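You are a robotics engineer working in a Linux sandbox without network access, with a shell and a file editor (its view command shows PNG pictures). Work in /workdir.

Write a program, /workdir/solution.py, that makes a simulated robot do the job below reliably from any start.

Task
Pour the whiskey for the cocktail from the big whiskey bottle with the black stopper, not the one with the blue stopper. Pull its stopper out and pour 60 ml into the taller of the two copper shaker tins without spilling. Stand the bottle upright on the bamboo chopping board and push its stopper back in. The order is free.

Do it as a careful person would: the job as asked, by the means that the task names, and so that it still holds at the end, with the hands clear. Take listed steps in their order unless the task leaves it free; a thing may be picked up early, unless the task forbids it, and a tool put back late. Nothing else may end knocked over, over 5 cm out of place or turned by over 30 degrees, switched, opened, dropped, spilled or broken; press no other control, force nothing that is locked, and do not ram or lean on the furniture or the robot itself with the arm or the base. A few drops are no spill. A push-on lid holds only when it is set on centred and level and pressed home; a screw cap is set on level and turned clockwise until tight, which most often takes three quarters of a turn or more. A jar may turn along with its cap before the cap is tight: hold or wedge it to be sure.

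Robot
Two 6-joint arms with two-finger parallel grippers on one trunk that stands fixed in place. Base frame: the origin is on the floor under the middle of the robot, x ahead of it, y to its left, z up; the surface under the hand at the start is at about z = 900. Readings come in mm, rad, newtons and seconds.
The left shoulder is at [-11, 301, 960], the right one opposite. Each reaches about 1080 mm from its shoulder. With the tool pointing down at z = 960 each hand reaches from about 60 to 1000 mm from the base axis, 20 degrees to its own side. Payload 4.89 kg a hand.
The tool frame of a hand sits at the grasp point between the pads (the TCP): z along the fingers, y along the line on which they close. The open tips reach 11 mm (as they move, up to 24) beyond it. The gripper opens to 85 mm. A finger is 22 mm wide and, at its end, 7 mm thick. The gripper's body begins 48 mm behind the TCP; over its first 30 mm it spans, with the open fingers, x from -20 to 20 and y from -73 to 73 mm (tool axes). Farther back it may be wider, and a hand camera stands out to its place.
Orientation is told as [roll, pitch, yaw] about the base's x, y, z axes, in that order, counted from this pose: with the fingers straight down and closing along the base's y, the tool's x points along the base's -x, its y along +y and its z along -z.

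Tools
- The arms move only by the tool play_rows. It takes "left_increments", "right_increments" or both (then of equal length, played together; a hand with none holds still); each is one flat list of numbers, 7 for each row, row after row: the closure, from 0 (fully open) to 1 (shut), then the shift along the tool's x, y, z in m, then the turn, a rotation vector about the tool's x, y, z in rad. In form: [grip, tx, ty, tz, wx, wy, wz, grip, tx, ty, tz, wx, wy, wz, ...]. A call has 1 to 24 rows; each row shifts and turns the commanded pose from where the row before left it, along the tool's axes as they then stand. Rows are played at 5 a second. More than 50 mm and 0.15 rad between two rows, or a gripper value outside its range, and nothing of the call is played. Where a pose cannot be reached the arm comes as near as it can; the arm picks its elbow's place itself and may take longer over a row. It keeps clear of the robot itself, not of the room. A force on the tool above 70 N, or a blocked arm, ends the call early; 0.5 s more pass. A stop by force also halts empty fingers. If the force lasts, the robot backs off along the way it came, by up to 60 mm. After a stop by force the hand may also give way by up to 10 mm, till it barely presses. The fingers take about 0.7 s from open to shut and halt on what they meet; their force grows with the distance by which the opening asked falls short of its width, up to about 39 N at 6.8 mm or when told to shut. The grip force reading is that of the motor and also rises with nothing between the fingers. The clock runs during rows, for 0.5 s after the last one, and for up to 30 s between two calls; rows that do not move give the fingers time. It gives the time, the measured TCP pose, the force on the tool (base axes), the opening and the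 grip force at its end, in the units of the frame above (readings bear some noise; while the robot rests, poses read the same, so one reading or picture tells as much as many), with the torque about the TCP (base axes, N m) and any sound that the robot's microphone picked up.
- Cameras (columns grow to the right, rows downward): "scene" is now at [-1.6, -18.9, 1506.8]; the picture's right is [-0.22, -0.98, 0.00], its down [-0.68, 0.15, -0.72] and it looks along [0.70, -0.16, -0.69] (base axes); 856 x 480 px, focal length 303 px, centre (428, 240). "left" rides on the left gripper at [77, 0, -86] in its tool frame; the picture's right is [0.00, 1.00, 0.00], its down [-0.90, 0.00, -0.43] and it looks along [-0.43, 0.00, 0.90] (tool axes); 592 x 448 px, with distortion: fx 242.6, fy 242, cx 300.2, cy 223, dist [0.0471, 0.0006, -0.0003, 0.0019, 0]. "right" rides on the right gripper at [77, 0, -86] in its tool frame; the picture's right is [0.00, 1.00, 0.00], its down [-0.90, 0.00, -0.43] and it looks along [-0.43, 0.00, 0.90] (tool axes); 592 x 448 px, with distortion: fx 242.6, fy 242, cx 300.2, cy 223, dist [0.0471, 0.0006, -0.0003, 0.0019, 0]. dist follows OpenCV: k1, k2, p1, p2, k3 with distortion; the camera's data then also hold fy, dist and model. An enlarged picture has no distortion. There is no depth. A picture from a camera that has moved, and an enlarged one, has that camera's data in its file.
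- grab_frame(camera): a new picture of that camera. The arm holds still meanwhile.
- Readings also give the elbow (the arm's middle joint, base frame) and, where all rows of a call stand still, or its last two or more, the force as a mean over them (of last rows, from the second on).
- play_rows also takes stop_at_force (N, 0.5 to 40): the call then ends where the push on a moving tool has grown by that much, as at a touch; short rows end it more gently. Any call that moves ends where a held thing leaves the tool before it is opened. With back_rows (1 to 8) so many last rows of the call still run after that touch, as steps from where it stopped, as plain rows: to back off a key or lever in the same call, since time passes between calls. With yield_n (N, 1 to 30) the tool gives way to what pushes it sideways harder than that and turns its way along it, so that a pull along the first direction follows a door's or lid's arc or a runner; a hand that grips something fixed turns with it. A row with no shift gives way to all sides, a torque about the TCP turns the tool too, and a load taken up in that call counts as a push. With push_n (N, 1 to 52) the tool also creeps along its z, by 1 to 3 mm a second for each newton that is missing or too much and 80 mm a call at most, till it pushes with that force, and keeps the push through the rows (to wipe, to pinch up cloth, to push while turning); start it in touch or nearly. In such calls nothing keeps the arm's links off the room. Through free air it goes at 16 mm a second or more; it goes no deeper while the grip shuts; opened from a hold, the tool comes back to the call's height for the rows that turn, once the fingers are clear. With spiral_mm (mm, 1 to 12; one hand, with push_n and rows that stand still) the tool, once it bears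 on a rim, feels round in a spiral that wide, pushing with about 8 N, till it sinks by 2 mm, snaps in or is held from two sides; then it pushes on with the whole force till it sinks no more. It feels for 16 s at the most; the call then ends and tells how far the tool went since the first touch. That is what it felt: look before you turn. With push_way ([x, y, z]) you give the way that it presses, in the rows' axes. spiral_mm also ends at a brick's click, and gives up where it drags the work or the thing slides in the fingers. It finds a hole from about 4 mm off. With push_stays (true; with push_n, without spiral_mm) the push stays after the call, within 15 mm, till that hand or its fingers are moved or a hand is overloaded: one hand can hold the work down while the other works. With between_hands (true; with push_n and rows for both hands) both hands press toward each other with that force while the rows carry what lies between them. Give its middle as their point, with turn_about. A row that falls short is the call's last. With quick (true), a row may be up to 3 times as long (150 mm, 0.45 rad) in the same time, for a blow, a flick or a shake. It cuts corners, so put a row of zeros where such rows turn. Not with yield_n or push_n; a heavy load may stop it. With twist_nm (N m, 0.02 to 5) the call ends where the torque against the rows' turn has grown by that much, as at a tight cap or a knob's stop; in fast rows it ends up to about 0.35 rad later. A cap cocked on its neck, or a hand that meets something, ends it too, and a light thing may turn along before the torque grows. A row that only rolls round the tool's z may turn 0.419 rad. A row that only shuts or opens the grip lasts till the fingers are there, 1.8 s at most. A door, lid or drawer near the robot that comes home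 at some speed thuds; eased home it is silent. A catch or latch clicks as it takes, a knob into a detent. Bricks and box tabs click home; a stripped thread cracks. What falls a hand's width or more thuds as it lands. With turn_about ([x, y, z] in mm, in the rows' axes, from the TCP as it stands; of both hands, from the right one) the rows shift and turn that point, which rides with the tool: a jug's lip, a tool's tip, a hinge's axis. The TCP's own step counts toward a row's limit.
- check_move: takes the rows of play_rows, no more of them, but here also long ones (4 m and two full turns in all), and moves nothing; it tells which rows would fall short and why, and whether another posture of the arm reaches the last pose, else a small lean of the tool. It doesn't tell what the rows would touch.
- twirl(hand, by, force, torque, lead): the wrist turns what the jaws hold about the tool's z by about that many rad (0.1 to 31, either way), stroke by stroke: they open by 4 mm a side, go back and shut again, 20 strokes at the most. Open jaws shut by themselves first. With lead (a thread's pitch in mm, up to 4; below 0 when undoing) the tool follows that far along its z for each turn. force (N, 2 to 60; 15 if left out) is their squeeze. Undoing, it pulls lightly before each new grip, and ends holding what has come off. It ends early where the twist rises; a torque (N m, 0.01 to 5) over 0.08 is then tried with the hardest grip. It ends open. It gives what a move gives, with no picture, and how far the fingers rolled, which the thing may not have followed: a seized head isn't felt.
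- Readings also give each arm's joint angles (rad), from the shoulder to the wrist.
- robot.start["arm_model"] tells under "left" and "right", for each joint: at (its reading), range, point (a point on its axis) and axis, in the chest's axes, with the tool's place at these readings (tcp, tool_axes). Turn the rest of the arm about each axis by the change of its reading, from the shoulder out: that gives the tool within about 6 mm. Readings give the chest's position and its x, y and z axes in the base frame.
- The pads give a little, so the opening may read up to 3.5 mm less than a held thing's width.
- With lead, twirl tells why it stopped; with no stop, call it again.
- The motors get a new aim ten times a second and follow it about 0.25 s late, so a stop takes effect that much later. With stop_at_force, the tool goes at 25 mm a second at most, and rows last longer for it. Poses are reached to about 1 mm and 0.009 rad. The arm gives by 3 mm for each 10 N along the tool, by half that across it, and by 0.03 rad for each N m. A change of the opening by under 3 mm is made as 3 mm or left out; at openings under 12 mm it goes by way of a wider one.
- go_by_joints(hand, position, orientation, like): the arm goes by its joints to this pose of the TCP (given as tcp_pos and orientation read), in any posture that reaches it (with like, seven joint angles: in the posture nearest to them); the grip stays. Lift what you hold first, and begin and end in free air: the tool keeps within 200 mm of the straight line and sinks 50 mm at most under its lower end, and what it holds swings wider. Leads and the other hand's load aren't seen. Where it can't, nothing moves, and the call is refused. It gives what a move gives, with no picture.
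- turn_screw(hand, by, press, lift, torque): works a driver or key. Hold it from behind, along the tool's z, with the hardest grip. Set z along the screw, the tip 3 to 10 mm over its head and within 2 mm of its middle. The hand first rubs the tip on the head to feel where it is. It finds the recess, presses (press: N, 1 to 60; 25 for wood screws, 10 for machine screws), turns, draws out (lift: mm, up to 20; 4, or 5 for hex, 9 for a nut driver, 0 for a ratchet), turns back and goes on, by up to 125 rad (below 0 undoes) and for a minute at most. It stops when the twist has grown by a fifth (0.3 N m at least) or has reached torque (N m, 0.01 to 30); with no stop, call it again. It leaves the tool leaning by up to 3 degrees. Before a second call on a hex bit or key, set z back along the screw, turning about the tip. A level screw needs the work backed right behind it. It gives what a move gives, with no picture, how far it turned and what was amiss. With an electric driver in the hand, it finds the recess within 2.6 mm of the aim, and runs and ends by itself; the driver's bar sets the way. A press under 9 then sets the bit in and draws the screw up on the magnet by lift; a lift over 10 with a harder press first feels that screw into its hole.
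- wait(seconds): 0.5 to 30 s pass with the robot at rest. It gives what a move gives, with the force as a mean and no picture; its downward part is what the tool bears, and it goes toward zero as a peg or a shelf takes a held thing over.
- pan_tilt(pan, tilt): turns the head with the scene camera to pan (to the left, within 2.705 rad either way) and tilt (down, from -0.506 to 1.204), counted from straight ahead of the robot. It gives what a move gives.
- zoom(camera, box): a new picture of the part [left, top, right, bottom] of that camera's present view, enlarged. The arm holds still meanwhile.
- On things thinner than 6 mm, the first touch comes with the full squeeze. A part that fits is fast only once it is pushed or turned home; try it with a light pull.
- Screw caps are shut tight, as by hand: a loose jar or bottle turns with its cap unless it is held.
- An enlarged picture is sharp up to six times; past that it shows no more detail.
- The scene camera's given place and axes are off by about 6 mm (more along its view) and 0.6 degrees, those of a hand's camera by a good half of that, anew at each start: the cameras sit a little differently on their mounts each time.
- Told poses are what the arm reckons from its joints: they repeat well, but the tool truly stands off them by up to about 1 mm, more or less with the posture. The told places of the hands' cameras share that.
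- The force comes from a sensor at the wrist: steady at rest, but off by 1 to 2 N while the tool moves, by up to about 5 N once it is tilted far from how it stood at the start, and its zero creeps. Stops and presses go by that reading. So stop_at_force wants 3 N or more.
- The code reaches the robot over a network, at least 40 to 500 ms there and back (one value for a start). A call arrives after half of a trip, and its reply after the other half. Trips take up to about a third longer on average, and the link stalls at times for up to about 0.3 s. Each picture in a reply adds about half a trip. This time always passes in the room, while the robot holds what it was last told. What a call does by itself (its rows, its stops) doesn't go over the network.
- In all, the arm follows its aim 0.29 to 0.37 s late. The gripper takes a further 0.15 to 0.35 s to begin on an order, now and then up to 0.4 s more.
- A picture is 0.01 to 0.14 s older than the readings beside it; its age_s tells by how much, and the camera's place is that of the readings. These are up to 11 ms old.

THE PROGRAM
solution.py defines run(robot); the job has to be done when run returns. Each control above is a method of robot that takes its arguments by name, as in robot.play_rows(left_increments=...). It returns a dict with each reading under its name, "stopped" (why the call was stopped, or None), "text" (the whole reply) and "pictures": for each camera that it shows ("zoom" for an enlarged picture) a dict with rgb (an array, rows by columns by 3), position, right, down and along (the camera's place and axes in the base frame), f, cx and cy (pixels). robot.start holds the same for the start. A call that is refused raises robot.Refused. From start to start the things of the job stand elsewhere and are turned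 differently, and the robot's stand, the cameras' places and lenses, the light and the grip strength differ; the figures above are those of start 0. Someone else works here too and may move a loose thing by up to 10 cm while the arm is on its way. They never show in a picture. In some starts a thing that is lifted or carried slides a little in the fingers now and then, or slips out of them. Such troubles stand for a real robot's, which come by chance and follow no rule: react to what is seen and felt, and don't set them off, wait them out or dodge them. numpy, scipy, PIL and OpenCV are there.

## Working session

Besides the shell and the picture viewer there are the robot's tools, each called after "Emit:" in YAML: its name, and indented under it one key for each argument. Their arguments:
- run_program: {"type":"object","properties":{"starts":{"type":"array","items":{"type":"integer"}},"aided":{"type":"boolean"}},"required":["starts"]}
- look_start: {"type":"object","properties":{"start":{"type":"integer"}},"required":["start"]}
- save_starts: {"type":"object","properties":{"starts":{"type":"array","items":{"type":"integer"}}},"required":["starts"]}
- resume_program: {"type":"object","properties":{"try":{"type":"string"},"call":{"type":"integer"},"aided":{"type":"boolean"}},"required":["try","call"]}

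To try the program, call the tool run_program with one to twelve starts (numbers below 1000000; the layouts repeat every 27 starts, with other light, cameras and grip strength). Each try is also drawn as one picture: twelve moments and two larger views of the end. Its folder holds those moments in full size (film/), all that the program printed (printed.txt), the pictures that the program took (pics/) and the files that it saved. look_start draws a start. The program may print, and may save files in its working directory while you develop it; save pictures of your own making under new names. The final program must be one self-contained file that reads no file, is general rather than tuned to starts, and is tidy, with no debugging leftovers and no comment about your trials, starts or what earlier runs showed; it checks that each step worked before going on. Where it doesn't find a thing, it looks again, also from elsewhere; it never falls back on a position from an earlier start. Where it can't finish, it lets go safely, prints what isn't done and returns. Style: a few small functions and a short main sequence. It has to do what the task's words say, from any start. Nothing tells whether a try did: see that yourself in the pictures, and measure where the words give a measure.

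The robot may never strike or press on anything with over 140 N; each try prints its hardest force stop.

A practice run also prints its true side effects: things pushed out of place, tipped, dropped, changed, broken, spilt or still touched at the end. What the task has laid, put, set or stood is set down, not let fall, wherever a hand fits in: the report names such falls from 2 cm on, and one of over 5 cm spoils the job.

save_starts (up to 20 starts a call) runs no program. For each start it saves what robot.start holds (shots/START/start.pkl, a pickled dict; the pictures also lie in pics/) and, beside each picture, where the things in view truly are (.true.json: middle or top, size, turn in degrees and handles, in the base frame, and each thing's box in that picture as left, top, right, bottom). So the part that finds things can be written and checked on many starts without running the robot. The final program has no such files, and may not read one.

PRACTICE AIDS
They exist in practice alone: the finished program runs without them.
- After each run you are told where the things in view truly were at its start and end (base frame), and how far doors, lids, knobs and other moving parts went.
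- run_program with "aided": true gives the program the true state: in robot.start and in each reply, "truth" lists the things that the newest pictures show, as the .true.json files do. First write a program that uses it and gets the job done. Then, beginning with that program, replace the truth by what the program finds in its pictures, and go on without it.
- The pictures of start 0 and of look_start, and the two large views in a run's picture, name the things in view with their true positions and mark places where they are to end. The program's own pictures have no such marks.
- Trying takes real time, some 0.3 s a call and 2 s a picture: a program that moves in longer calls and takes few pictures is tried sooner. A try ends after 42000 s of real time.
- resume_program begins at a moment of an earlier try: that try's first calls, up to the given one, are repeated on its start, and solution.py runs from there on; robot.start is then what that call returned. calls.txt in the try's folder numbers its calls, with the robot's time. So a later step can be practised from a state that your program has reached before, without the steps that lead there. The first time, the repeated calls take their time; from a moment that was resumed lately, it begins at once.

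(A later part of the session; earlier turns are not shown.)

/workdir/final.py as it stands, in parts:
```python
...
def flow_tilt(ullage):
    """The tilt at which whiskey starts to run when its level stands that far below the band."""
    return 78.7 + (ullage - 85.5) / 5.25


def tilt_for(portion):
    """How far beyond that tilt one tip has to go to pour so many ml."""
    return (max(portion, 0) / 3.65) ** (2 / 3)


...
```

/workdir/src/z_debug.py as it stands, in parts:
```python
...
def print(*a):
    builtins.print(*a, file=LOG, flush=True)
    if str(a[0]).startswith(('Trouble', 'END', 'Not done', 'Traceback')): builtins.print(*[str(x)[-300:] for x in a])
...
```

Emit:
run_program:
  starts: [70,76,78,83,91,96,125,200,205,207,59,93]
  aided: true

```text
start 70: the program ran to its end; ended at 294 s after 159 calls; force stops 0; side effects: none; picture: runs/043_start70/film.png
truly, at the start (base frame, mm): rye whiskey bottle middle [794.0, -12.0, 1029.0], turned 6.0 degrees; large copper shaker tin middle [456.0, -272.0, 988.0], turned 95.0 degrees; chopping board top [528.0, 143.0, 918.0], turned 88.0 degrees; bitters cap middle [570.0, -145.0, 1062.0], turned 112.0 degrees; cork stopper middle [754.0, -208.0, 1158.0], turned 142.0 degrees; bitters bottle middle [570.0, -145.0, 984.0], turned 112.0 degrees; gilt glass mug middle [587.0, -344.0, 946.0], turned 18.0 degrees; gilt rocks glass middle [435.0, -450.0, 946.0], turned 110.0 degrees; torn orange end middle [482.0, -67.0, 917.0], turned 90.0 degrees; half-lifted orange peel middle [568.0, 163.0, 968.0], turned 90.0 degrees; part-peeled orange middle [541.0, 187.0, 955.0], turned 90.0 degrees; tall copper jigger middle [550.0, -515.0, 961.0], turned 90.0 degrees
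truly, at the end (base frame, mm): rye whiskey bottle middle [485.0, 41.0, 1047.0], turned -35.0 degrees; large copper shaker tin middle [456.0, -272.0, 988.0], turned 95.0 degrees; cork stopper middle [485.0, 41.0, 1176.0], turned -43.0 degrees; part-peeled orange middle [541.0, 187.0, 955.0], turned 90.0 degrees; half-lifted orange peel middle [568.0, 163.0, 968.0], turned 90.0 degrees; bamboo chopping board middle [528.0, 143.0, 909.0], turned 88.0 degrees; torn orange end middle [482.0, -67.0, 917.0], turned 90.0 degrees; orange peel middle [601.0, 152.0, 923.0]; bitters cap middle [570.0, -145.0, 1062.0], turned 112.0 degrees; bitters bottle middle [570.0, -145.0, 984.0], turned 112.0 degrees; tall copper jigger middle [550.0, -515.0, 961.0], turned 90.0 degrees; black muddler middle [540.0, -625.0, 1004.0], turned 90.0 degrees; small copper shaker tin middle [425.0, -565.0, 964.0], turned 90.0 degrees; cork stopper middle [754.0, -208.0, 1158.0], turned 142.0 degrees
truly, parts that move: syrup pump slides from 0 (shut) to 13 (open) mm: -0 at the start, -0 to -0 on the way, -0 at the end
END poured 63.0 heard popsnap ([485.0, 41.0, 1176.0], 0)

start 76: the program ran to its end; ended at 446 s after 228 calls; force stops 0; side effects: none; picture: runs/043_start76/film.png
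truly, at the start (base frame, mm): rye whiskey bottle middle [778.0, 31.0, 1029.0], turned -36.0 degrees; large copper shaker tin middle [458.0, -198.0, 988.0], turned 88.0 degrees; chopping board top [528.0, 192.0, 918.0], turned 88.0 degrees; bitters cap middle [570.0, -96.0, 1062.0], turned 112.0 degrees; bitters bottle middle [570.0, -96.0, 984.0], turned 112.0 degrees; cork stopper middle [754.0, -159.0, 1158.0], turned 142.0 degrees; half-lifted orange peel middle [568.0, 213.0, 968.0], turned 90.0 degrees; part-peeled orange middle [541.0, 237.0, 955.0], turned 90.0 degrees; torn orange end middle [482.0, -17.0, 917.0], turned 90.0 degrees
truly, at the end (base frame, mm): rye whiskey bottle middle [483.0, 116.0, 1047.0], turned -60.0 degrees; large copper shaker tin middle [458.0, -198.0, 988.0], turned 88.0 degrees; cork stopper middle [483.0, 116.0, 1176.0], turned -66.0 degrees; part-peeled orange middle [541.0, 237.0, 955.0], turned 90.0 degrees; half-lifted orange peel middle [568.0, 213.0, 968.0], turned 90.0 degrees; bamboo chopping board middle [528.0, 192.0, 909.0], turned 88.0 degrees; orange peel middle [601.0, 201.0, 923.0]; torn orange end middle [482.0, -17.0, 917.0], turned 90.0 degrees; bitters cap middle [570.0, -96.0, 1062.0], turned 112.0 degrees; bitters bottle middle [570.0, -96.0, 984.0], turned 112.0 degrees; black muddler middle [540.0, -575.0, 1004.0], turned 90.0 degrees; small copper shaker tin middle [425.0, -515.0, 964.0], turned 90.0 degrees; tall copper jigger middle [550.0, -465.0, 961.0], turned 90.0 degrees
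Trouble: the bottle has slid far in the fingers
END poured 62.4 heard popsnap ([483.0, 116.0, 1176.0], 0)

start 78: the program ran to its end; ended at 284 s after 155 calls; force stops 0; side effects: none; picture: runs/043_start78/film.png
truly, at the start (base frame, mm): rye whiskey bottle middle [821.0, 12.0, 1029.0], turned 77.0 degrees; large copper shaker tin middle [456.0, -153.0, 988.0], turned 88.0 degrees; chopping board top [578.0, 192.0, 918.0], turned 88.0 degrees; bitters cap middle [620.0, -96.0, 1062.0], turned 112.0 degrees; part-peeled orange middle [591.0, 237.0, 955.0], turned 90.0 degrees; bitters bottle middle [620.0, -96.0, 984.0], turned 112.0 degrees; half-lifted orange peel middle [618.0, 213.0, 968.0], turned 90.0 degrees; torn orange end middle [532.0, -17.0, 917.0], turned 90.0 degrees; bamboo chopping board middle [578.0, 192.0, 909.0], turned 88.0 degrees
truly, at the end (base frame, mm): rye whiskey bottle middle [488.0, 109.0, 1047.0], turned 120.0 degrees; large copper shaker tin middle [456.0, -153.0, 988.0], turned 88.0 degrees; chopping board top [578.0, 192.0, 918.0], turned 88.0 degrees; cork stopper middle [488.0, 109.0, 1176.0], turned 128.0 degrees; part-peeled orange middle [591.0, 237.0, 955.0], turned 90.0 degrees; half-lifted orange peel middle [618.0, 213.0, 968.0], turned 90.0 degrees; bamboo chopping board middle [578.0, 192.0, 909.0], turned 88.0 degrees; orange peel middle [651.0, 201.0, 923.0]; torn orange end middle [532.0, -17.0, 917.0], turned 90.0 degrees; bitters cap middle [620.0, -96.0, 1062.0], turned 112.0 degrees; bitters bottle middle [620.0, -96.0, 984.0], turned 112.0 degrees; small copper shaker tin middle [475.0, -515.0, 964.0], turned 90.0 degrees; black muddler middle [590.0, -575.0, 1004.0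], turned 90.0 degrees; tall copper jigger middle [600.0, -465.0, 961.0], turned 90.0 degrees
END poured 61.1 heard popsnap ([488.0, 109.0, 1176.0], 0)

start 83: the program ran to its end; ended at 260 s after 150 calls; force stops 0; side effects: none; picture: runs/043_start83/film.png
truly, at the start (base frame, mm): rye whiskey bottle middle [820.0, -132.0, 1029.0], turned -134.0 degrees; large copper shaker tin middle [465.0, -229.0, 988.0], turned -172.0 degrees; chopping board top [578.0, 92.0, 918.0], turned 88.0 degrees; bitters cap middle [620.0, -196.0, 1062.0], turned 112.0 degrees; bitters bottle middle [620.0, -196.0, 984.0], turned 112.0 degrees; part-peeled orange middle [591.0, 137.0, 955.0], turned 90.0 degrees; half-lifted orange peel middle [618.0, 113.0, 968.0], turned 90.0 degrees; torn orange end middle [532.0, -117.0, 917.0], turned 90.0 degrees; bamboo chopping board middle [578.0, 92.0, 909.0], turned 88.0 degrees; cork stopper middle [804.0, -259.0, 1158.0], turned 142.0 degrees; gilt rocks glass middle [485.0, -500.0, 946.0], turned 110.0 degrees; gilt glass mug middle [636.0, -394.0, 946.0], turned 18.0 degrees
truly, at the end (base frame, mm): rye whiskey bottle middle [478.0, -11.0, 1047.0], turned -95.0 degrees; large copper shaker tin middle [465.0, -229.0, 988.0], turned -172.0 degrees; chopping board top [578.0, 92.0, 918.0], turned 88.0 degrees; cork stopper middle [478.0, -11.0, 1176.0], turned -86.0 degrees; part-peeled orange middle [591.0, 137.0, 955.0], turned 90.0 degrees; half-lifted orange peel middle [618.0, 113.0, 968.0], turned 90.0 degrees; bamboo chopping board middle [578.0, 92.0, 909.0], turned 88.0 degrees; orange peel middle [651.0, 101.0, 923.0]; torn orange end middle [532.0, -117.0, 917.0], turned 90.0 degrees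; bitters cap middle [620.0, -196.0, 1062.0], turned 112.0 degrees; bitters bottle middle [620.0, -196.0, 984.0], turned 112.0 degrees; small copper shaker tin middle [475.0, -615.0, 964.0], turned 90.0 degrees; tall copper jigger middle [600.0, -565.0, 961.0], turned 90.0 degrees
truly, parts that move: syrup pump slides from 0 (shut) to 13 (open) mm: -0 at the start, -0 to -0 on the way, -0 at the end
END poured 60.0 heard popsnap ([478.0, -11.0, 1176.0], 0)

start 91: the program ran to its end; ended at 335 s after 188 calls; force stops 0; side effects: none; picture: runs/043_start91/film.png
truly, at the start (base frame, mm): rye whiskey bottle middle [846.0, -5.0, 1029.0], turned 66.0 degrees; large copper shaker tin middle [459.0, -274.0, 988.0], turned -137.0 degrees; chopping board top [578.0, 142.0, 918.0], turned 88.0 degrees; bitters cap middle [620.0, -146.0, 1062.0], turned 112.0 degrees; part-peeled orange middle [591.0, 187.0, 955.0], turned 90.0 degrees; half-lifted orange peel middle [618.0, 163.0, 968.0], turned 90.0 degrees; bamboo chopping board middle [578.0, 142.0, 909.0], turned 88.0 degrees
truly, at the end (base frame, mm): rye whiskey bottle middle [478.0, 55.0, 1047.0], turned 100.0 degrees; large copper shaker tin middle [459.0, -274.0, 988.0], turned -137.0 degrees; chopping board top [578.0, 142.0, 918.0], turned 88.0 degrees; cork stopper middle [478.0, 55.0, 1176.0], turned 110.0 degrees; part-peeled orange middle [591.0, 187.0, 955.0], turned 90.0 degrees; half-lifted orange peel middle [618.0, 163.0, 968.0], turned 90.0 degrees; bamboo chopping board middle [578.0, 142.0, 909.0], turned 88.0 degrees; orange peel middle [651.0, 151.0, 923.0]; torn orange end middle [532.0, -67.0, 917.0], turned 90.0 degrees; bitters cap middle [620.0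, -146.0, 1062.0], turned 112.0 degrees; bitters bottle middle [620.0, -146.0, 984.0], turned 112.0 degrees; small copper shaker tin middle [475.0, -565.0, 964.0], turned 90.0 degrees; tall copper jigger middle [600.0, -515.0, 961.0], turned 90.0 degrees; black muddler middle [590.0, -625.0, 1004.0], turned 90.0 degrees
truly, parts that move: syrup pump slides from 0 (shut) to 13 (open) mm: -0 at the start, -0 to -0 on the way, -0 at the end
Trouble: the bottle has slid far in the fingers
END poured 57.3 heard popsnap ([478.0, 55.0, 1176.0], 0)

start 96: the program ran to its end; ended at 372 s after 166 calls; force stops 0; side effects: none; picture: runs/043_start96/film.png
truly, at the start (base frame, mm): rye whiskey bottle middle [650.0, -89.0, 1029.0], turned 129.0 degrees; large copper shaker tin middle [422.0, -133.0, 988.0], turned -46.0 degrees; chopping board top [528.0, 193.0, 918.0], turned 88.0 degrees; cork stopper middle [650.0, -89.0, 1158.0], turned 129.0 degrees; bitters cap middle [570.0, -95.0, 1062.0], turned 112.0 degrees; half-lifted orange peel middle [568.0, 213.0, 968.0], turned 90.0 degrees; part-peeled orange middle [541.0, 237.0, 955.0], turned 90.0 degrees; bitters bottle middle [570.0, -95.0, 984.0], turned 112.0 degrees; cork stopper middle [754.0, -158.0, 1158.0], turned 142.0 degrees
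truly, at the end (base frame, mm): rye whiskey bottle middle [481.0, 93.0, 1047.0], turned 120.0 degrees; large copper shaker tin middle [422.0, -133.0, 988.0], turned -46.0 degrees; cork stopper middle [481.0, 93.0, 1176.0], turned 110.0 degrees; part-peeled orange middle [541.0, 237.0, 955.0], turned 90.0 degrees; half-lifted orange peel middle [568.0, 213.0, 968.0], turned 90.0 degrees; bamboo chopping board middle [528.0, 193.0, 909.0], turned 88.0 degrees; orange peel middle [601.0, 202.0, 923.0]; torn orange end middle [482.0, -17.0, 917.0], turned 90.0 degrees; bitters cap middle [570.0, -95.0, 1062.0], turned 112.0 degrees; bitters bottle middle [570.0, -95.0, 984.0], turned 112.0 degrees; black muddler middle [540.0, -575.0, 1004.0], turned 90.0 degrees; small copper shaker tin middle [425.0, -515.0, 964.0], turned 90.0 degrees; tall copper jigger middle [550.0, -465.0, 961.0], turned 90.0 degrees
END poured 58.5 heard popsnap ([481.0, 93.0, 1176.0], 0)

start 125: the program ran to its end; ended at 393 s after 240 calls; force stops 0; side effects: none; picture: runs/043_start125/film.png
truly, at the start (base frame, mm): rye whiskey bottle middle [939.0, -155.0, 1029.0], turned 131.0 degrees; large copper shaker tin middle [490.0, -234.0, 988.0], turned 159.0 degrees; chopping board top [578.0, 143.0, 918.0], turned 88.0 degrees; bitters cap middle [620.0, -145.0, 1062.0], turned 112.0 degrees; part-peeled orange middle [591.0, 188.0, 955.0], turned 90.0 degrees; half-lifted orange peel middle [618.0, 163.0, 968.0], turned 90.0 degrees; bamboo chopping board middle [578.0, 143.0, 909.0], turned 88.0 degrees; torn orange end middle [532.0, -67.0, 917.0], turned 90.0 degrees
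truly, at the end (base frame, mm): rye whiskey bottle middle [497.0, 40.0, 1047.0], turned 120.0 degrees; large copper shaker tin middle [490.0, -234.0, 988.0], turned 159.0 degrees; cork stopper middle [497.0, 40.0, 1176.0], turned 111.0 degrees; part-peeled orange middle [591.0, 188.0, 955.0], turned 90.0 degrees; half-lifted orange peel middle [618.0, 163.0, 968.0], turned 90.0 degrees; bamboo chopping board middle [578.0, 143.0, 909.0], turned 88.0 degrees; orange peel middle [651.0, 152.0, 923.0]; torn orange end middle [532.0, -67.0, 917.0], turned 90.0 degrees; bitters cap middle [620.0, -145.0, 1062.0], turned 112.0 degrees; bitters bottle middle [620.0, -145.0, 984.0], turned 112.0 degrees; small copper shaker tin middle [475.0, -565.0, 964.0], turned 90.0 degrees; tall copper jigger middle [600.0, -515.0, 961.0], turned 90.0 degrees; black muddler middle [590.0, -625.0, 1004.0], turned 90.0 degrees; gilt rocks glass middle [485.0, -450.0, 946.0], turned 110.0 degrees
truly, parts that move: syrup pump slides from 0 (shut) to 13 (open) mm: -0 at the start, -0 to -0 on the way, -0 at the end
Trouble: the left hand did not get through (stopped in row 8 (left hand): the held thing left the tool; the commanded pose is now the measured one)
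END poured 58.9 heard popsnap ([497.0, 40.0, 1176.0], 0)

start 200: the program ran to its end; ended at 386 s after 216 calls; force stops 0; side effects: none; picture: runs/043_start200/film.png
truly, at the start (base frame, mm): rye whiskey bottle middle [838.0, -49.0, 1029.0], turned -107.0 degrees; large copper shaker tin middle [493.0, -171.0, 988.0], turned -64.0 degrees; chopping board top [578.0, 143.0, 918.0], turned 88.0 degrees; bitters cap middle [620.0, -145.0, 1062.0], turned 112.0 degrees
truly, at the end (base frame, mm): rye whiskey bottle middle [476.0, 61.0, 1047.0], turned -75.0 degrees; large copper shaker tin middle [493.0, -171.0, 988.0], turned -64.0 degrees; chopping board top [578.0, 143.0, 918.0], turned 88.0 degrees; cork stopper middle [476.0, 61.0, 1176.0], turned -85.0 degrees; part-peeled orange middle [591.0, 187.0, 955.0], turned 90.0 degrees; half-lifted orange peel middle [618.0, 163.0, 968.0], turned 90.0 degrees; bamboo chopping board middle [578.0, 143.0, 909.0], turned 88.0 degrees; orange peel middle [651.0, 152.0, 923.0]; torn orange end middle [532.0, -67.0, 917.0], turned 90.0 degrees; bitters cap middle [620.0, -145.0, 1062.0], turned 112.0 degrees; bitters bottle middle [620.0, -145.0, 984.0], turned 112.0 degrees; small copper shaker tin middle [475.0, -565.0, 964.0], turned 90.0 degrees; tall copper jigger middle [600.0, -515.0, 961.0], turned 90.0 degrees; black muddler middle [590.0, -625.0, 1004.0], turned 90.0 degrees
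truly, parts that move: syrup pump slides from 0 (shut) to 13 (open) mm: -0 at the start, -0 to -0 on the way, -0 at the end
Trouble: the bottle has slid far in the fingers
END poured 61.8 heard popsnap ([476.0, 61.0, 1176.0], 0)

start 205: the program ran to its end; ended at 357 s after 179 calls; force stops 0; side effects: none; picture: runs/043_start205/film.png
truly, at the start (base frame, mm): rye whiskey bottle middle [794.0, -12.0, 1029.0], turned 6.0 degrees; large copper shaker tin middle [456.0, -272.0, 988.0], turned 95.0 degrees; chopping board top [528.0, 142.0, 918.0], turned 88.0 degrees; bitters cap middle [570.0, -146.0, 1062.0], turned 112.0 degrees; half-lifted orange peel middle [568.0, 163.0, 968.0], turned 90.0 degrees; part-peeled orange middle [541.0, 187.0, 955.0], turned 90.0 degrees; bamboo chopping board middle [528.0, 142.0, 909.0], turned 88.0 degrees; bitters bottle middle [570.0, -146.0, 984.0], turned 112.0 degrees; torn orange end middle [482.0, -67.0, 917.0], turned 90.0 degrees; orange peel middle [601.0, 151.0, 923.0]; cork stopper middle [754.0, -209.0, 1158.0], turned 142.0 degrees
truly, at the end (base frame, mm): rye whiskey bottle middle [482.0, 55.0, 1047.0], turned -35.0 degrees; large copper shaker tin middle [456.0, -272.0, 988.0], turned 95.0 degrees; cork stopper middle [482.0, 55.0, 1176.0], turned -26.0 degrees; part-peeled orange middle [541.0, 187.0, 955.0], turned 90.0 degrees; half-lifted orange peel middle [568.0, 163.0, 968.0], turned 90.0 degrees; bamboo chopping board middle [528.0, 142.0, 909.0], turned 88.0 degrees; orange peel middle [601.0, 151.0, 923.0]; torn orange end middle [482.0, -67.0, 917.0], turned 90.0 degrees; bitters cap middle [570.0, -146.0, 1062.0], turned 112.0 degrees; bitters bottle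 middle [570.0, -146.0, 984.0], turned 112.0 degrees; tall copper jigger middle [550.0, -515.0, 961.0], turned 90.0 degrees; black muddler middle [540.0, -625.0, 1004.0], turned 90.0 degrees; small copper shaker tin middle [425.0, -565.0, 964.0], turned 90.0 degrees; cork stopper middle [754.0, -209.0, 1158.0], turned 142.0 degrees
truly, parts that move: syrup pump slides from 0 (shut) to 13 (open) mm: -0 at the start, -0 to -0 on the way, -0 at the end
Trouble: the bottle has slid far in the fingers
END poured 58.1 heard popsnap ([482.0, 55.0, 1176.0], 0)

start 207: the program ran to its end; ended at 282 s after 158 calls; force stops 0; side effects: none; picture: runs/043_start207/film.png
truly, at the start (base frame, mm): rye whiskey bottle middle [600.0, -89.0, 1029.0], turned 129.0 degrees; large copper shaker tin middle [367.0, -188.0, 988.0], turned 36.0 degrees; chopping board top [478.0, 192.0, 918.0], turned 88.0 degrees; cork stopper middle [600.0, -89.0, 1158.0], turned 129.0 degrees; bitters cap middle [520.0, -96.0, 1062.0], turned 112.0 degrees; cork stopper middle [704.0, -159.0, 1158.0], turned 142.0 degrees; bitters bottle middle [520.0, -96.0, 984.0], turned 112.0 degrees; half-lifted orange peel middle [518.0, 213.0, 968.0], turned 90.0 degrees; gilt glass mug middle [536.0, -294.0, 946.0], turned 18.0 degrees; part-peeled orange middle [491.0, 237.0, 955.0], turned 90.0 degrees; torn orange end middle [432.0, -17.0, 917.0], turned 90.0 degrees; gilt rocks glass middle [385.0, -400.0, 946.0], turned 110.0 degrees; bamboo chopping board middle [478.0, 192.0, 909.0], turned 88.0 degrees; tall copper jigger middle [500.0, -465.0, 961.0], turned 90.0 degrees; orange peel middle [551.0, 201.0, 923.0]; wheat whiskey bottle middle [704.0, -159.0, 1029.0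], turned 142.0 degrees
truly, at the end (base frame, mm): rye whiskey bottle middle [443.0, 86.0, 1047.0], turned 115.0 degrees; large copper shaker tin middle [367.0, -188.0, 988.0], turned 36.0 degrees; cork stopper middle [443.0, 86.0, 1176.0], turned 114.0 degrees; half-lifted orange peel middle [518.0, 213.0, 968.0], turned 90.0 degrees; bamboo chopping board middle [478.0, 192.0, 909.0], turned 88.0 degrees; torn orange end middle [432.0, -17.0, 917.0], turned 90.0 degrees; bitters cap middle [520.0, -96.0, 1062.0], turned 112.0 degrees; bitters bottle middle [520.0, -96.0, 984.0], turned 112.0 degrees; black muddler middle [490.0, -575.0, 1004.0], turned 90.0 degrees; tall copper jigger middle [500.0, -465.0, 961.0], turned 90.0 degrees; small copper shaker tin middle [375.0, -515.0, 964.0], turned 90.0 degrees; cork stopper middle [704.0, -159.0, 1158.0], turned 142.0 degrees
truly, parts that move: syrup pump slides from 0 (shut) to 13 (open) mm: -0 at the start, -0 to -0 on the way, -0 at the end
END poured 59.9 heard popsnap ([443.0, 86.0, 1176.0], 0)

start 59: the program ran to its end; ended at 511 s after 260 calls; force stops 0; side effects: none; picture: runs/043_start59/film.png
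truly, at the start (base frame, mm): rye whiskey bottle middle [767.0, -93.0, 1029.0], turned 177.0 degrees; large copper shaker tin middle [470.0, -189.0, 988.0], turned 19.0 degrees; chopping board top [578.0, 142.0, 918.0], turned 88.0 degrees; bitters cap middle [620.0, -146.0, 1062.0], turned 112.0 degrees; bitters bottle middle [620.0, -146.0, 984.0], turned 112.0 degrees; part-peeled orange middle [591.0, 187.0, 955.0], turned 90.0 degrees; half-lifted orange peel middle [618.0, 163.0, 968.0], turned 90.0 degrees; gilt rocks glass middle [485.0, -450.0, 946.0], turned 110.0 degrees; cork stopper middle [767.0, -93.0, 1158.0], turned 177.0 degrees; cork stopper middle [804.0, -209.0, 1158.0], turned 142.0 degrees; gilt glass mug middle [636.0, -344.0, 946.0], turned 18.0 degrees; bamboo chopping board middle [578.0, 142.0, 909.0], turned 88.0 degrees; torn orange end middle [532.0, -67.0, 917.0], turned 90.0 degrees
truly, at the end (base frame, mm): rye whiskey bottle middle [524.0, 69.0, 1047.0], turned 129.0 degrees; large copper shaker tin middle [470.0, -189.0, 988.0], turned 19.0 degrees; cork stopper middle [524.0, 69.0, 1176.0], turned 137.0 degrees; part-peeled orange middle [591.0, 187.0, 955.0], turned 90.0 degrees; half-lifted orange peel middle [618.0, 163.0, 968.0], turned 90.0 degrees; bamboo chopping board middle [578.0, 142.0, 909.0], turned 88.0 degrees; orange peel middle [651.0, 152.0, 923.0]; torn orange end middle [532.0, -67.0, 917.0], turned 90.0 degrees; bitters cap middle [620.0, -146.0, 1062.0], turned 112.0 degrees; bitters bottle middle [620.0, -146.0, 984.0], turned 112.0 degrees; small copper shaker tin middle [475.0, -565.0, 964.0], turned 90.0 degrees; tall copper jigger middle [600.0, -515.0, 961.0], turned 90.0 degrees; black muddler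 middle [590.0, -625.0, 1004.0], turned 90.0 degrees
truly, parts that move: syrup pump slides from 0 (shut) to 13 (open) mm: -0 at the start, -0 to -0 on the way, -0 at the end
Trouble: the bottle has slid far in the fingers
Trouble: the bottle has slid far in the fingers
END poured 61.4 heard popsnap ([524.0, 69.0, 1176.0], 0)

start 93: the program ran to its end; ended at 336 s after 186 calls; force stops 0; side effects: none; picture: runs/043_start93/film.png
truly, at the start (base frame, mm): rye whiskey bottle middle [827.0, -10.0, 1029.0], turned -129.0 degrees; large copper shaker tin middle [449.0, -295.0, 988.0], turned -104.0 degrees; chopping board top [578.0, 92.0, 918.0], turned 88.0 degrees; bitters cap middle [620.0, -196.0, 1062.0], turned 112.0 degrees; part-peeled orange middle [591.0, 137.0, 955.0], turned 90.0 degrees; half-lifted orange peel middle [618.0, 113.0, 968.0], turned 90.0 degrees; bamboo chopping board middle [578.0, 92.0, 909.0], turned 88.0 degrees; bitters bottle middle [620.0, -196.0, 984.0], turned 112.0 degrees; torn orange end middle [532.0, -117.0, 917.0], turned 90.0 degrees
truly, at the end (base frame, mm): rye whiskey bottle middle [497.0, 9.0, 1047.0], turned -90.0 degrees; large copper shaker tin middle [449.0, -295.0, 988.0], turned -104.0 degrees; chopping board top [578.0, 92.0, 918.0], turned 88.0 degrees; cork stopper middle [497.0, 9.0, 1176.0], turned -98.0 degrees; part-peeled orange middle [591.0, 137.0, 955.0], turned 90.0 degrees; half-lifted orange peel middle [618.0, 113.0, 968.0], turned 90.0 degrees; bamboo chopping board middle [578.0, 92.0, 909.0], turned 88.0 degrees; orange peel middle [651.0, 101.0, 923.0]; torn orange end middle [532.0, -117.0, 917.0], turned 90.0 degrees; bitters cap middle [620.0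, -196.0, 1062.0], turned 112.0 degrees; bitters bottle middle [620.0, -196.0, 984.0], turned 112.0 degrees; small copper shaker tin middle [475.0, -615.0, 964.0], turned 90.0 degrees; tall copper jigger middle [600.0, -565.0, 961.0], turned 90.0 degrees
truly, parts that move: syrup pump slides from 0 (shut) to 13 (open) mm: -0 at the start, -0 to -0 on the way, -0 at the end
Trouble: the bottle has slid far in the fingers
END poured 84.1 heard popsnap ([497.0, 9.0, 1176.0], 0)
```

```bash
cd /workdir && cut -c1-230 runs/043_start93/log.txt | grep -v "tin_stays\|outline" | sed -n '/draw_stopper/,/measure_cork/p'; python3 tinml.py 'runs/043_*'
```

```text
draw_stopper #1-54 t=106.3 
   #56 t=107.7 in left [11.7  0.4 30.4] tilt 0 yaw -90.0 gap 56.9
   #56 t=107.7 in right [18.3 -0.1 -0.4] tilt 2 yaw -6.0 gap 34.4
   #62 t=115.9 in left [15.3  0.1 24.2] tilt 1 yaw -90.0 gap 56.9
   #71 t=125.4 in left [16.4  0.3 19.7] tilt 1 yaw -90.0 gap 56.9
read_ullage #63-73 t=126.6 ('ullage', 110.73, 'ml', 0.0, 'grip', array([-0.2, 10.8]), 2.3, 'hold', array([16.2,  0.6, 19. ]), 'true', array([16.3,  0.4, 19.6]))
   #75 t=130.8 in left [18.5 -0.1 18.1] tilt 50 yaw -91.0 gap 56.9
find_lean #79-79 t=135.6 ('lean', -0.2, 'believed', 67.74, 'true', ([444.0, -158.0, 1076.0], -91.0, 68))
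tip #80 start 83.51 beyond 4.34 poured 0.0
   after tip:
   #82 t=142.2 in left [22.5  0.1 19.3] tilt 64 yaw -91.0 gap 56.9
find_lean #82-82 t=142.2 ('lean', -4.7, 'believed', 68.17, 'true', ([443.0, -160.0, 1072.0], -91.0, 64))
   #86 t=151.3 in left [26.  -0.5 15.8] tilt 3 yaw -90.0 gap 56.9
read_ullage #83-93 t=156.5 ('ullage', 111.37, 'ml', 3.0, 'grip', array([-8.5, 19.9]), -1.3, 'hold', array([26. , -0. , 14.6]), 'true', array([25.6, -0.3, 16.1]))
Trouble: the bottle has slid far in the fingers
   shut left 56.9 [-0.6 -0.8 -8.3]
find_lean #100-100 t=163.6 ('lean', 0.0, 'believed', 0.11, 'true', ([442.0, 0.0, 1570.0], -90.0, 0))
   #103 t=174.4 play_rows {'stop_at_force': 5} left [496.4, 36.4, 1226.3] F [-0.1, -1.3, -7.1] gap 56.9 {}
   #104 t=180.1 play_rows {'stop_at_force': 5} left [495.9, 37.5, 1105.6] F [0.1, -1.4, -7.5] gap 56.9 {}
   #105 t=182.4 play_rows {'stop_at_force': 5} left [495.4, 37.2, 1069.7] F [-1.0, -1.6, -6.7] gap 56.9 {}
   #106 t=186.7 play_rows {'stop_at_force': 5} left [496.6, 36.3, 1042.3] F [-0.4, -1.1, -5.2] gap 56.9 {'stopped': 'stopped in row 18 touch'}
set_down #100-112 t=197.0 
sight_bottle #113-115 t=198.7 (1.9, 'err', array([0.7, 1.1]), ([496.0, 7.0, 1047.0], -90.0, 0))
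locate_bottle #112-115 t=198.7 ('err', array([0.7, 1.1]))
   #117 t=205.2 play_rows {'stop_at_force': 5} left [496.7, 28.7, 1022.0] F [-0.7, -0.2, 2.5] gap 85.2 {}
   shut left 56.9 [-1.3 -1.1  2.8]
   #120 t=208.9 in left [11.5 -0.5 31.8] tilt 0 yaw -90.0 gap 56.9
   #130 t=222.6 in left [13.4 -0.2 28.5] tilt 1 yaw -90.0 gap 56.9
read_ullage #127-132 t=223.8 ('ullage', 111.43, 'ml', 3.3, 'grip', array([-0.1,  2.2]), 0.5, 'hold', array([12.6, -0.4, 27.6]), 'true', array([13.5,  0. , 28.5]))
   #134 t=228.0 in left [15.5  0.4 23.4] tilt 51 yaw -90.0 gap 56.9
   #137 t=232.8 in left [18.5  0.2 23.7] tilt 68 yaw -90.0 gap 56.9
find_lean #138-138 t=232.8 ('lean', -0.5, 'believed', 67.88, 'true', ([444.0, -155.0, 1073.0], -90.0, 68))
tip #139 start 87.1 beyond 4.34 poured 3.3
   after tip:
find_lean #141-141 t=239.8 ('lean', 0.1, 'believed', 67.95, 'true', ([444.0, -154.0, 1073.0], -90.0, 69))
read_ullage #142-147 t=250.9 ('ullage', 128.61, 'ml', 84.1, 'grip', array([-3.2,  9.1]), 0.4, 'hold', array([17.8, -0.9, 22.1]), 'true', array([17.8,  0. , 23.6]))
   #150 t=261.6 play_rows {'stop_at_force': 5} left [497.1, 33.7, 1063.3] F [-1.1, -1.2, -6.7] gap 56.9 {}
   #151 t=266.0 play_rows {'stop_at_force': 5} left [496.3, 33.3, 1032.3] F [-0.9, -1.2, -4.5] gap 56.9 {'stopped': 'stopped in row 19 touch'}
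set_down #147-157 t=276.6 
sight_bottle #158-160 t=278.7 (0.6, 'err', array([ 0.5, -0.3]), ([496.0, 9.0, 1047.0], -90.0, 0))
locate_bottle #157-160 t=278.7 ('err', array([ 0.5, -0.3]))
   #162 t=285.2 play_rows {'stop_at_force': 5} left [497.2, 29.5, 1021.9] F [-0.6, -1.0, 2.9] gap 85.2 {}
   shut left 56.9 [-0.8 -0.9  3. ]
   #165 t=289.0 in left [10.6  0.2 31.5] tilt 0 yaw -90.0 gap 56.9
   #167 t=294.1 in right [20.3 -0.6 -4.6] tilt 13 yaw -119.0 gap 34.4
measure_cork #163-167 t=294.1 ('tip', array([35. ,  0. , -3.4]), 'middle', array([18.5,  0. , -3.9]), 'tilt', -2.0, 'true', (array([20.3, -0.6, -4.6]), 13))
runs/043_start125 tin 61.6 R 45.08 r 18.36 res 0.06 0.01 ['58.9']
runs/043_start200 tin 61.2 R 44.86 r 18.34 res 0.06 0.02 ['61.8']
runs/043_start205 tin 59.8 R 46.81 r 18.70 res 0.06 0.02 ['58.1']
runs/043_start207 tin 62.8 R 48.10 r 19.11 res 0.07 0.01 ['59.9']
runs/043_start59 tin 64.3 R 44.91 r 18.40 res 0.06 0.01 ['61.4']
runs/043_start70 tin 62.5 R 45.74 r 18.63 res 0.06 0.02 ['63.0']
runs/043_start76 tin 62.6 R 44.34 r 18.24 res 0.06 0.01 ['62.4']
runs/043_start78 tin 62.9 R 44.63 r 18.35 res 0.04 0.03 ['61.1']
runs/043_start83 tin 64.0 R 45.35 r 18.55 res 0.04 0.02 ['60.0']
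runs/043_start91 tin 62.2 R 45.47 r 18.48 res 0.04 0.02 ['57.3']
runs/043_start93 tin 88.2 R 46.18 r 19.50 res 0.06 0.02 ['84.1']
runs/043_start96 tin 65.3 R 46.04 r 18.79 res 0.07 0.03 ['58.5']
```

```bash
cd /workdir && cat > tips.py <<'EOF'
import glob,re,sys
import final as S
for d in sorted(sum([glob.glob(p+'/log.txt') for p in sys.argv[1:]],[])):
    print(d[5:-8]); cur=None; after=False; last=None; ull=None
    for l in open(d):
        m=re.match(r"find_lean .*'lean', (\S+), 'believed', (\S+), 'true', (.*)",l)
        if m:
            if after: cur['post']=float(m[1]); cur['pt']=m[3].split()[-1].strip(')'); after=False
            else: last=float(m[1]); lt=m[3].split()[-1].strip(')')
        m=re.match(r"tip #\d+ start (\S+) beyond (\S+) poured (\S+)",l)
        if m: cur=dict(start=float(m[1]),b=float(m[2]),p=float(m[3]),pre=last,u=ull,g=grip)
        if 'after tip' in l: after=True
        if l.startswith('Trouble'): print('     ',l[:60].strip())
        m=re.match(r"read_ullage.*'ullage', (\S+), 'ml', (\S+), (?:'grip', array\((\[.*?\])\), (\S+),)?",l)
        if m:
            ull=float(m[1]); grip=(m[3],m[4])
            if cur:
                got=float(m[2])-cur['p']; late=cur['start']-S.flow_tilt(cur['u'])
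                print('   u %.1f late %5.2f want %5.1f got %5.1f  true_late %5.2f  pre %5.1f post %5.1f  grip'%(cur['u'],late,3.65*cur['b']**1.5,got,late+cur['b']-S.tilt_for(got),cur['pre'],cur.get('post',99)),cur['g'],'->',grip); cur=None
EOF
python3 tips.py 'runs/043_*' 'runs/027_*' 'runs/038_*' 'runs/041_*'
```

```text
027_start73
   u 117.8 late  0.01 want  33.0 got  35.3  true_late -0.19  pre   0.3 post   0.1  grip (None, None) -> (None, None)
   u 125.3 late -0.20 want  24.7 got  23.3  true_late -0.06  pre   0.6 post  -0.1  grip (None, None) -> (None, None)
027_start74
   u 100.8 late  0.00 want  33.0 got  33.4  true_late -0.03  pre   0.1 post   0.1  grip (None, None) -> (None, None)
   u 107.9 late -0.04 want  26.5 got  25.6  true_late  0.04  pre   0.4 post  -0.0  grip (None, None) -> (None, None)
027_start75
   u 107.8 late  0.00 want  33.0 got  34.5  true_late -0.13  pre   0.3 post   0.1  grip (None, None) -> (None, None)
   u 115.2 late -0.14 want  25.5 got  25.6  true_late -0.15  pre   0.3 post  -0.0  grip (None, None) -> (None, None)
027_start76
   u 95.2 late -0.00 want  33.0 got  34.0  true_late -0.09  pre  -0.1 post  -0.1  grip (None, None) -> (None, None)
   u 102.5 late -0.08 want  26.1 got  28.6  true_late -0.31  pre  -0.4 post  -0.0  grip (None, None) -> (None, None)
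027_start78
   u 103.0 late -0.00 want  33.0 got  24.9  true_late  0.74  pre   1.1 post  -2.0  grip (None, None) -> (None, None)
   u 108.2 late  0.74 want  19.3 got  29.6  true_late -0.27  pre  -0.4 post   0.4  grip (None, None) -> (None, None)
   u 114.5 late -0.26 want   5.5 got   2.2  true_late  0.33  pre   0.5 post  -0.0  grip (None, None) -> (None, None)
   u 115.0 late  0.33 want   3.3 got   2.1  true_late  0.57  pre   0.8 post  -0.2  grip (None, None) -> (None, None)
027_start79
   u 99.0 late -0.00 want  33.0 got  27.3  true_late  0.51  pre   0.7 post  -0.4  grip (None, None) -> (None, None)
   u 104.8 late  0.52 want  18.0 got  23.5  true_late -0.04  pre   0.1 post   0.2  grip (None, None) -> (None, None)
   u 109.8 late -0.04 want   9.3 got   7.6  true_late  0.19  pre   0.5 post  -0.2  grip (None, None) -> (None, None)
027_start80
   u 115.0 late  0.00 want  33.0 got  33.5  true_late -0.04  pre   0.1 post   0.1  grip (None, None) -> (None, None)
   u 122.1 late -0.05 want  26.5 got  21.7  true_late  0.42  pre   0.1 post  -0.1  grip (None, None) -> (None, None)
   u 126.8 late  0.42 want   4.7 got   6.2  true_late  0.19  pre   0.3 post  -0.0  grip (None, None) -> (None, None)
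027_start81
   u 99.1 late  0.00 want  33.0 got  34.5  true_late -0.13  pre  -0.2 post  -0.0  grip (None, None) -> (None, None)
   u 106.4 late -0.13 want  25.5 got  22.3  true_late  0.18  pre   0.3 post  -0.1  grip (None, None) -> (None, None)
   u 111.2 late  0.18 want   3.2 got   3.4  true_late  0.13  pre   0.5 post  -0.1  grip (None, None) -> (None, None)
027_start82
   u 102.9 late  0.00 want  33.0 got  40.0  true_late -0.59  pre  -0.0 post   0.2  grip (None, None) -> (None, None)
   u 111.4 late -0.60 want  20.0 got  18.5  true_late -0.44  pre   0.2 post   0.1  grip (None, None) -> (None, None)
027_start83
   u 114.5 late -0.00 want  33.0 got  29.8  true_late  0.28  pre   0.3 post  -3.0  grip (None, None) -> (None, None)
   u 120.8 late  0.29 want  16.6 got  19.4  true_late -0.01  pre  -0.7 post  -0.0  grip (None, None) -> (None, None)
   u 124.9 late -0.02 want  10.8 got   8.7  true_late  0.26  pre   0.6 post  -0.3  grip (None, None) -> (None, None)
038_start200
   u 109.4 late -0.00 want  33.0 got  38.8  true_late -0.50  pre  -0.7 post  -0.0  grip (None, None) -> (None, None)
   u 117.7 late -0.50 want  21.2 got  22.5  true_late -0.63  pre  -0.0 post  -0.1  grip (None, None) -> (None, None)
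038_start207
   u 111.4 late  0.00 want  33.0 got  36.8  true_late -0.32  pre  -0.0 post   0.1  grip (None, None) -> (None, None)
   u 119.2 late -0.33 want  23.3 got  22.5  true_late -0.25  pre   0.2 post  -0.0  grip (None, None) -> (None, None)
041_start200
   u 109.8 late -0.00 want  33.0 got  33.4  true_late -0.04  pre   0.1 post   0.0  grip ('[5.6, 5.3]', '0.1') -> ('[5.1, 7.4]', '-2.5')
   u 116.9 late -0.03 want  26.6 got  24.7  true_late  0.15  pre   0.3 post   0.0  grip ('[5.1, 7.4]', '-2.5') -> ('[ 4.2, 10.7]', '-3.9')
043_start125
      Trouble: the left hand did not get through (stopped in row 8
   u 122.4 late -0.00 want  33.0 got  32.4  true_late  0.05  pre   0.1 post   0.0  grip ('[-0.6,  0.6]', '0.6') -> ('[-0.7,  0.7]', '0.6')
   u 129.3 late  0.05 want  21.6 got  14.4  true_late  0.82  pre   0.6 post  -1.2  grip ('[-0.7,  0.7]', '0.6') -> ('[-9.2,  8. ]', '3.5')
   u 132.4 late  0.83 want   7.2 got  12.1  true_late  0.19  pre   0.3 post  -0.8  grip ('[-9.2,  8. ]', '3.5') -> ('[-12.1,   8.9]', '2.6')
043_start200
      Trouble: the bottle has slid far in the fingers
   u 109.6 late  0.00 want  33.0 got  34.6  true_late -0.14  pre   0.1 post   0.1  grip ('[-1.5,  2.5]', '0.5') -> ('[-1.3,  2.1]', '0.5')
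   u 116.9 late -0.14 want  20.5 got  18.3  true_late  0.09  pre   0.4 post  -1.1  grip ('[-1.3,  2.1]', '0.5') -> ('[-6.1,  3.7]', '-0.7')
   u 120.8 late  0.09 want   8.2 got  10.0  true_late -0.16  pre   1.1 post   0.1  grip ('[-6.1,  3.7]', '-0.7') -> ('[-12.,  13.]', '-0.1')
043_start205
      Trouble: the bottle has slid far in the fingers
   u 111.1 late -0.00 want  33.0 got  20.4  true_late  1.19  pre   0.6 post  -0.6  grip ('[2. , 9.6]', '1.2') -> ('[2. , 9.7]', '1.0')
   u 115.4 late  1.19 want  33.0 got  37.7  true_late  0.79  pre   0.3 post  -0.1  grip ('[2. , 9.7]', '1.0') -> ('[ 1.4, 17.7]', '0.7')
043_start207
   u 111.3 late  0.00 want  33.0 got  34.4  true_late -0.12  pre   0.1 post   0.1  grip ('[ 3. , -2.2]', '-0.0') -> ('[-0.1,  2.2]', '-1.2')
   u 118.7 late -0.13 want  19.5 got  19.3  true_late -0.10  pre   0.2 post   0.2  grip ('[-0.1,  2.2]', '-1.2') -> ('[-0.2,  2.2]', '-1.2')
   u 122.8 late -0.10 want   6.3 got   6.2  true_late -0.08  pre   0.4 post   0.0  grip ('[-0.2,  2.2]', '-1.2') -> ('[-1.6,  5.2]', '-1.1')
043_start59
      Trouble: the bottle has slid far in the fingers
   u 98.0 late  0.01 want  33.0 got  43.1  true_late -0.84  pre   0.0 post   0.0  grip ('[0. , 2.7]', '0.3') -> ('[-4.7,  6.9]', '-2.0')
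   u 107.2 late -0.84 want  11.7 got   9.6  true_late -0.57  pre  -1.3 post  -0.1  grip ('[-4.7,  6.9]', '-2.0') -> ('[-12.1,  19.3]', '-2.8')
      Trouble: the bottle has slid far in the fingers
   u 109.2 late -0.58 want   8.2 got   9.6  true_late -0.77  pre  -0.1 post   0.0  grip ('[0.1, 0.6]', '0.5') -> ('[0.1, 0.5]', '0.4')
043_start70
   u 121.1 late -0.00 want  33.0 got  39.0  true_late -0.51  pre  -0.3 post   0.0  grip ('[ 3. , -0.7]', '-0.4') -> ('[0.5, 3.3]', '-1.7')
   u 129.4 late -0.52 want  15.0 got  15.3  true_late -0.56  pre   0.0 post   0.0  grip ('[0.5, 3.3]', '-1.7') -> ('[-0.9,  8.9]', '-1.5')
   u 132.7 late -0.54 want   5.7 got   8.7  true_late -0.98  pre  -0.1 post   0.1  grip ('[-0.9,  8.9]', '-1.5') -> ('[-3.8, 10.8]', '-2.9')
043_start76
   u 95.6 late -0.00 want  33.0 got  38.0  true_late -0.43  pre  -0.7 post   0.1  grip ('[-0.4, -1.5]', '0.4') -> ('[-11.1,   7.7]', '-2.0')
      Trouble: the bottle has slid far in the fingers
   u 104.0 late -0.42 want  14.8 got  12.9  true_late -0.20  pre   0.2 post   0.1  grip ('[-0. ,  1.3]', '0.8') -> ('[-0.1,  1.3]', '0.9')
   u 106.7 late -0.20 want   7.9 got   3.0  true_late  0.60  pre   0.5 post  -0.4  grip ('[-0.1,  1.3]', '0.9') -> ('[-1.6,  4.7]', '0.7')
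   u 107.4 late  0.60 want   4.9 got   7.3  true_late  0.23  pre   0.0 post   0.1  grip ('[-1.6,  4.7]', '0.7') -> ('[-12.6,  13.8]', '-4.4')
043_start78
   u 102.1 late -0.00 want  33.0 got  32.6  true_late  0.03  pre   0.3 post   0.1  grip ('[-1.9, -0.7]', '0.2') -> ('[-1.9, -1. ]', '0.3')
   u 109.0 late  0.03 want  21.4 got  18.7  true_late  0.31  pre   0.4 post  -0.1  grip ('[-1.9, -1. ]', '0.3') -> ('[-1.8, -1. ]', '0.3')
   u 113.0 late  0.31 want   8.7 got   9.8  true_late  0.16  pre   0.4 post   0.0  grip ('[-1.8, -1. ]', '0.3') -> ('[-4.5,  3.2]', '0.3')
043_start83
   u 114.3 late -0.00 want  33.0 got  31.6  true_late  0.12  pre   0.4 post  -0.5  grip ('[0.2, 0.1]', '1.1') -> ('[-0. ,  0.3]', '1.1')
   u 121.1 late  0.12 want  22.4 got  28.4  true_late -0.46  pre  -0.1 post   0.1  grip ('[-0. ,  0.3]', '1.1') -> ('[-4.8,  7.1]', '-0.1')
043_start91
   u 112.3 late  0.00 want  33.0 got  37.2  true_late -0.36  pre  -0.5 post   0.1  grip ('[-2.4, -3.2]', '0.1') -> ('[-7. ,  1.1]', '0.0')
   u 120.2 late -0.36 want  16.8 got  17.8  true_late -0.46  pre  -0.9 post   0.1  grip ('[-7. ,  1.1]', '0.0') -> ('[-13.4,   6.5]', '0.4')
      Trouble: the bottle has slid far in the fingers
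043_start93
   u 110.7 late  0.00 want  33.0 got   3.0  true_late  3.47  pre  -0.2 post  -4.7  grip ('[-0.2, 10.8]', '2.3') -> ('[-8.5, 19.9]', '-1.3')
      Trouble: the bottle has slid far in the fingers
   u 111.4 late  3.46 want  33.0 got  80.8  true_late -0.08  pre  -0.5 post   0.1  grip ('[-0.1,  2.2]', '0.5') -> ('[-3.2,  9.1]', '0.4')
043_start96
   u 108.9 late  0.00 want  33.0 got  26.5  true_late  0.59  pre   0.5 post   0.0  grip ('[-0.3,  2. ]', '0.8') -> ('[-0.3,  2. ]', '0.9')
   u 114.6 late  0.58 want  27.5 got  29.1  true_late  0.43  pre   0.0 post  -0.1  grip ('[-0.3,  2. ]', '0.9') -> ('[-5.1,  5.4]', '-0.8')
   u 120.7 late  0.44 want   4.4 got   2.9  true_late  0.71  pre  -0.2 post  -2.1  grip ('[-5.1,  5.4]', '-0.8') -> ('[-11.7,   8.7]', '-2.8')
```

```bash
cd /workdir && cat > pol.py <<'EOF'
import numpy as np
tf=lambda p:(max(p,0)/3.65)**(2/3)
def sim(rng,gain,cap,skip,top,big,stop,ps):
    L=rng.normal(0,.4); late=0; true=0; z0=rng.normal(0,.7); seen=0
    for n in range(12):
        miss=60-seen
        if miss<stop: return true,n
        b=tf(miss if miss<2*top else min(miss-top,big))
        sw=rng.exponential(1.3) if rng.random()<ps else 0
        got=3.65*max(b+late-L-rng.normal(0,.24)-sw,0)**1.5
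        true+=got; new=true+rng.normal(0,.7)-z0
        inn=b-tf(new-seen); seen=new
        if not(skip and sw*1.2+rng.normal(0,.15)>.6): late+=min(gain*inn,cap)
    return true,12
for ps in (0.0,.25):
  print('swing chance',ps)
  for gain,cap,skip,top,big,stop in [(1,9,0,6,33,3),(1,.5,0,6,33,3),(.6,.4,0,6,33,3),(.6,.25,0,6,33,3),(.6,.5,1,6,33,3),(.6,.3,0,8,33,3),(.6,.3,0,8,30,2.5),(.6,.5,1,7,33,2.5)]:
    rng=np.random.default_rng(0); r=np.array([sim(rng,gain,cap,skip,top,big,stop,ps) for _ in range(20000)])
    e=r[:,0]-60; print((gain,cap,skip,top,big,stop),'mean %.1f sd %.1f  >4: %.3f >6: %.4f >9: %.4f tips %.2f'%(e.mean(),e.std(),(abs(e)>4).mean(),(abs(e)>6).mean(),(abs(e)>9).mean(),r[:,1].mean()))
EOF
python3 pol.py
```

```text
swing chance 0.0
(1, 9, 0, 6, 33, 3) mean 0.7 sd 2.6  >4: 0.116 >6: 0.0323 >9: 0.0034 tips 2.84
(1, 0.5, 0, 6, 33, 3) mean 0.5 sd 2.4  >4: 0.098 >6: 0.0225 >9: 0.0015 tips 2.90
(0.6, 0.4, 0, 6, 33, 3) mean 0.3 sd 2.2  >4: 0.071 >6: 0.0108 >9: 0.0006 tips 2.90
(0.6, 0.25, 0, 6, 33, 3) mean 0.2 sd 2.2  >4: 0.064 >6: 0.0088 >9: 0.0004 tips 2.95
(0.6, 0.5, 1, 6, 33, 3) mean 0.3 sd 2.2  >4: 0.068 >6: 0.0115 >9: 0.0006 tips 2.90
(0.6, 0.3, 0, 8, 33, 3) mean 0.4 sd 2.3  >4: 0.077 >6: 0.0137 >9: 0.0008 tips 3.02
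(0.6, 0.3, 0, 8, 30, 2.5) mean 0.6 sd 2.2  >4: 0.074 >6: 0.0140 >9: 0.0010 tips 3.10
(0.6, 0.5, 1, 7, 33, 2.5) mean 0.6 sd 2.2  >4: 0.079 >6: 0.0152 >9: 0.0011 tips 3.03
swing chance 0.25
(1, 9, 0, 6, 33, 3) mean 4.5 sd 8.5  >4: 0.354 >6: 0.2589 >9: 0.1814 tips 2.85
(1, 0.5, 0, 6, 33, 3) mean 1.1 sd 3.1  >4: 0.175 >6: 0.0750 >9: 0.0193 tips 3.09
(0.6, 0.4, 0, 6, 33, 3) mean 0.8 sd 2.8  >4: 0.136 >6: 0.0464 >9: 0.0095 tips 3.14
(0.6, 0.25, 0, 6, 33, 3) mean 0.5 sd 2.5  >4: 0.101 >6: 0.0265 >9: 0.0041 tips 3.25
(0.6, 0.5, 1, 6, 33, 3) mean 0.3 sd 2.3  >4: 0.078 >6: 0.0151 >9: 0.0014 tips 3.31
(0.6, 0.3, 0, 8, 33, 3) mean 0.9 sd 2.7  >4: 0.132 >6: 0.0427 >9: 0.0070 tips 3.29
(0.6, 0.3, 0, 8, 30, 2.5) mean 1.0 sd 2.6  >4: 0.130 >6: 0.0428 >9: 0.0073 tips 3.41
(0.6, 0.5, 1, 7, 33, 2.5) mean 0.6 sd 2.2  >4: 0.082 >6: 0.0173 >9: 0.0011 tips 3.44
```

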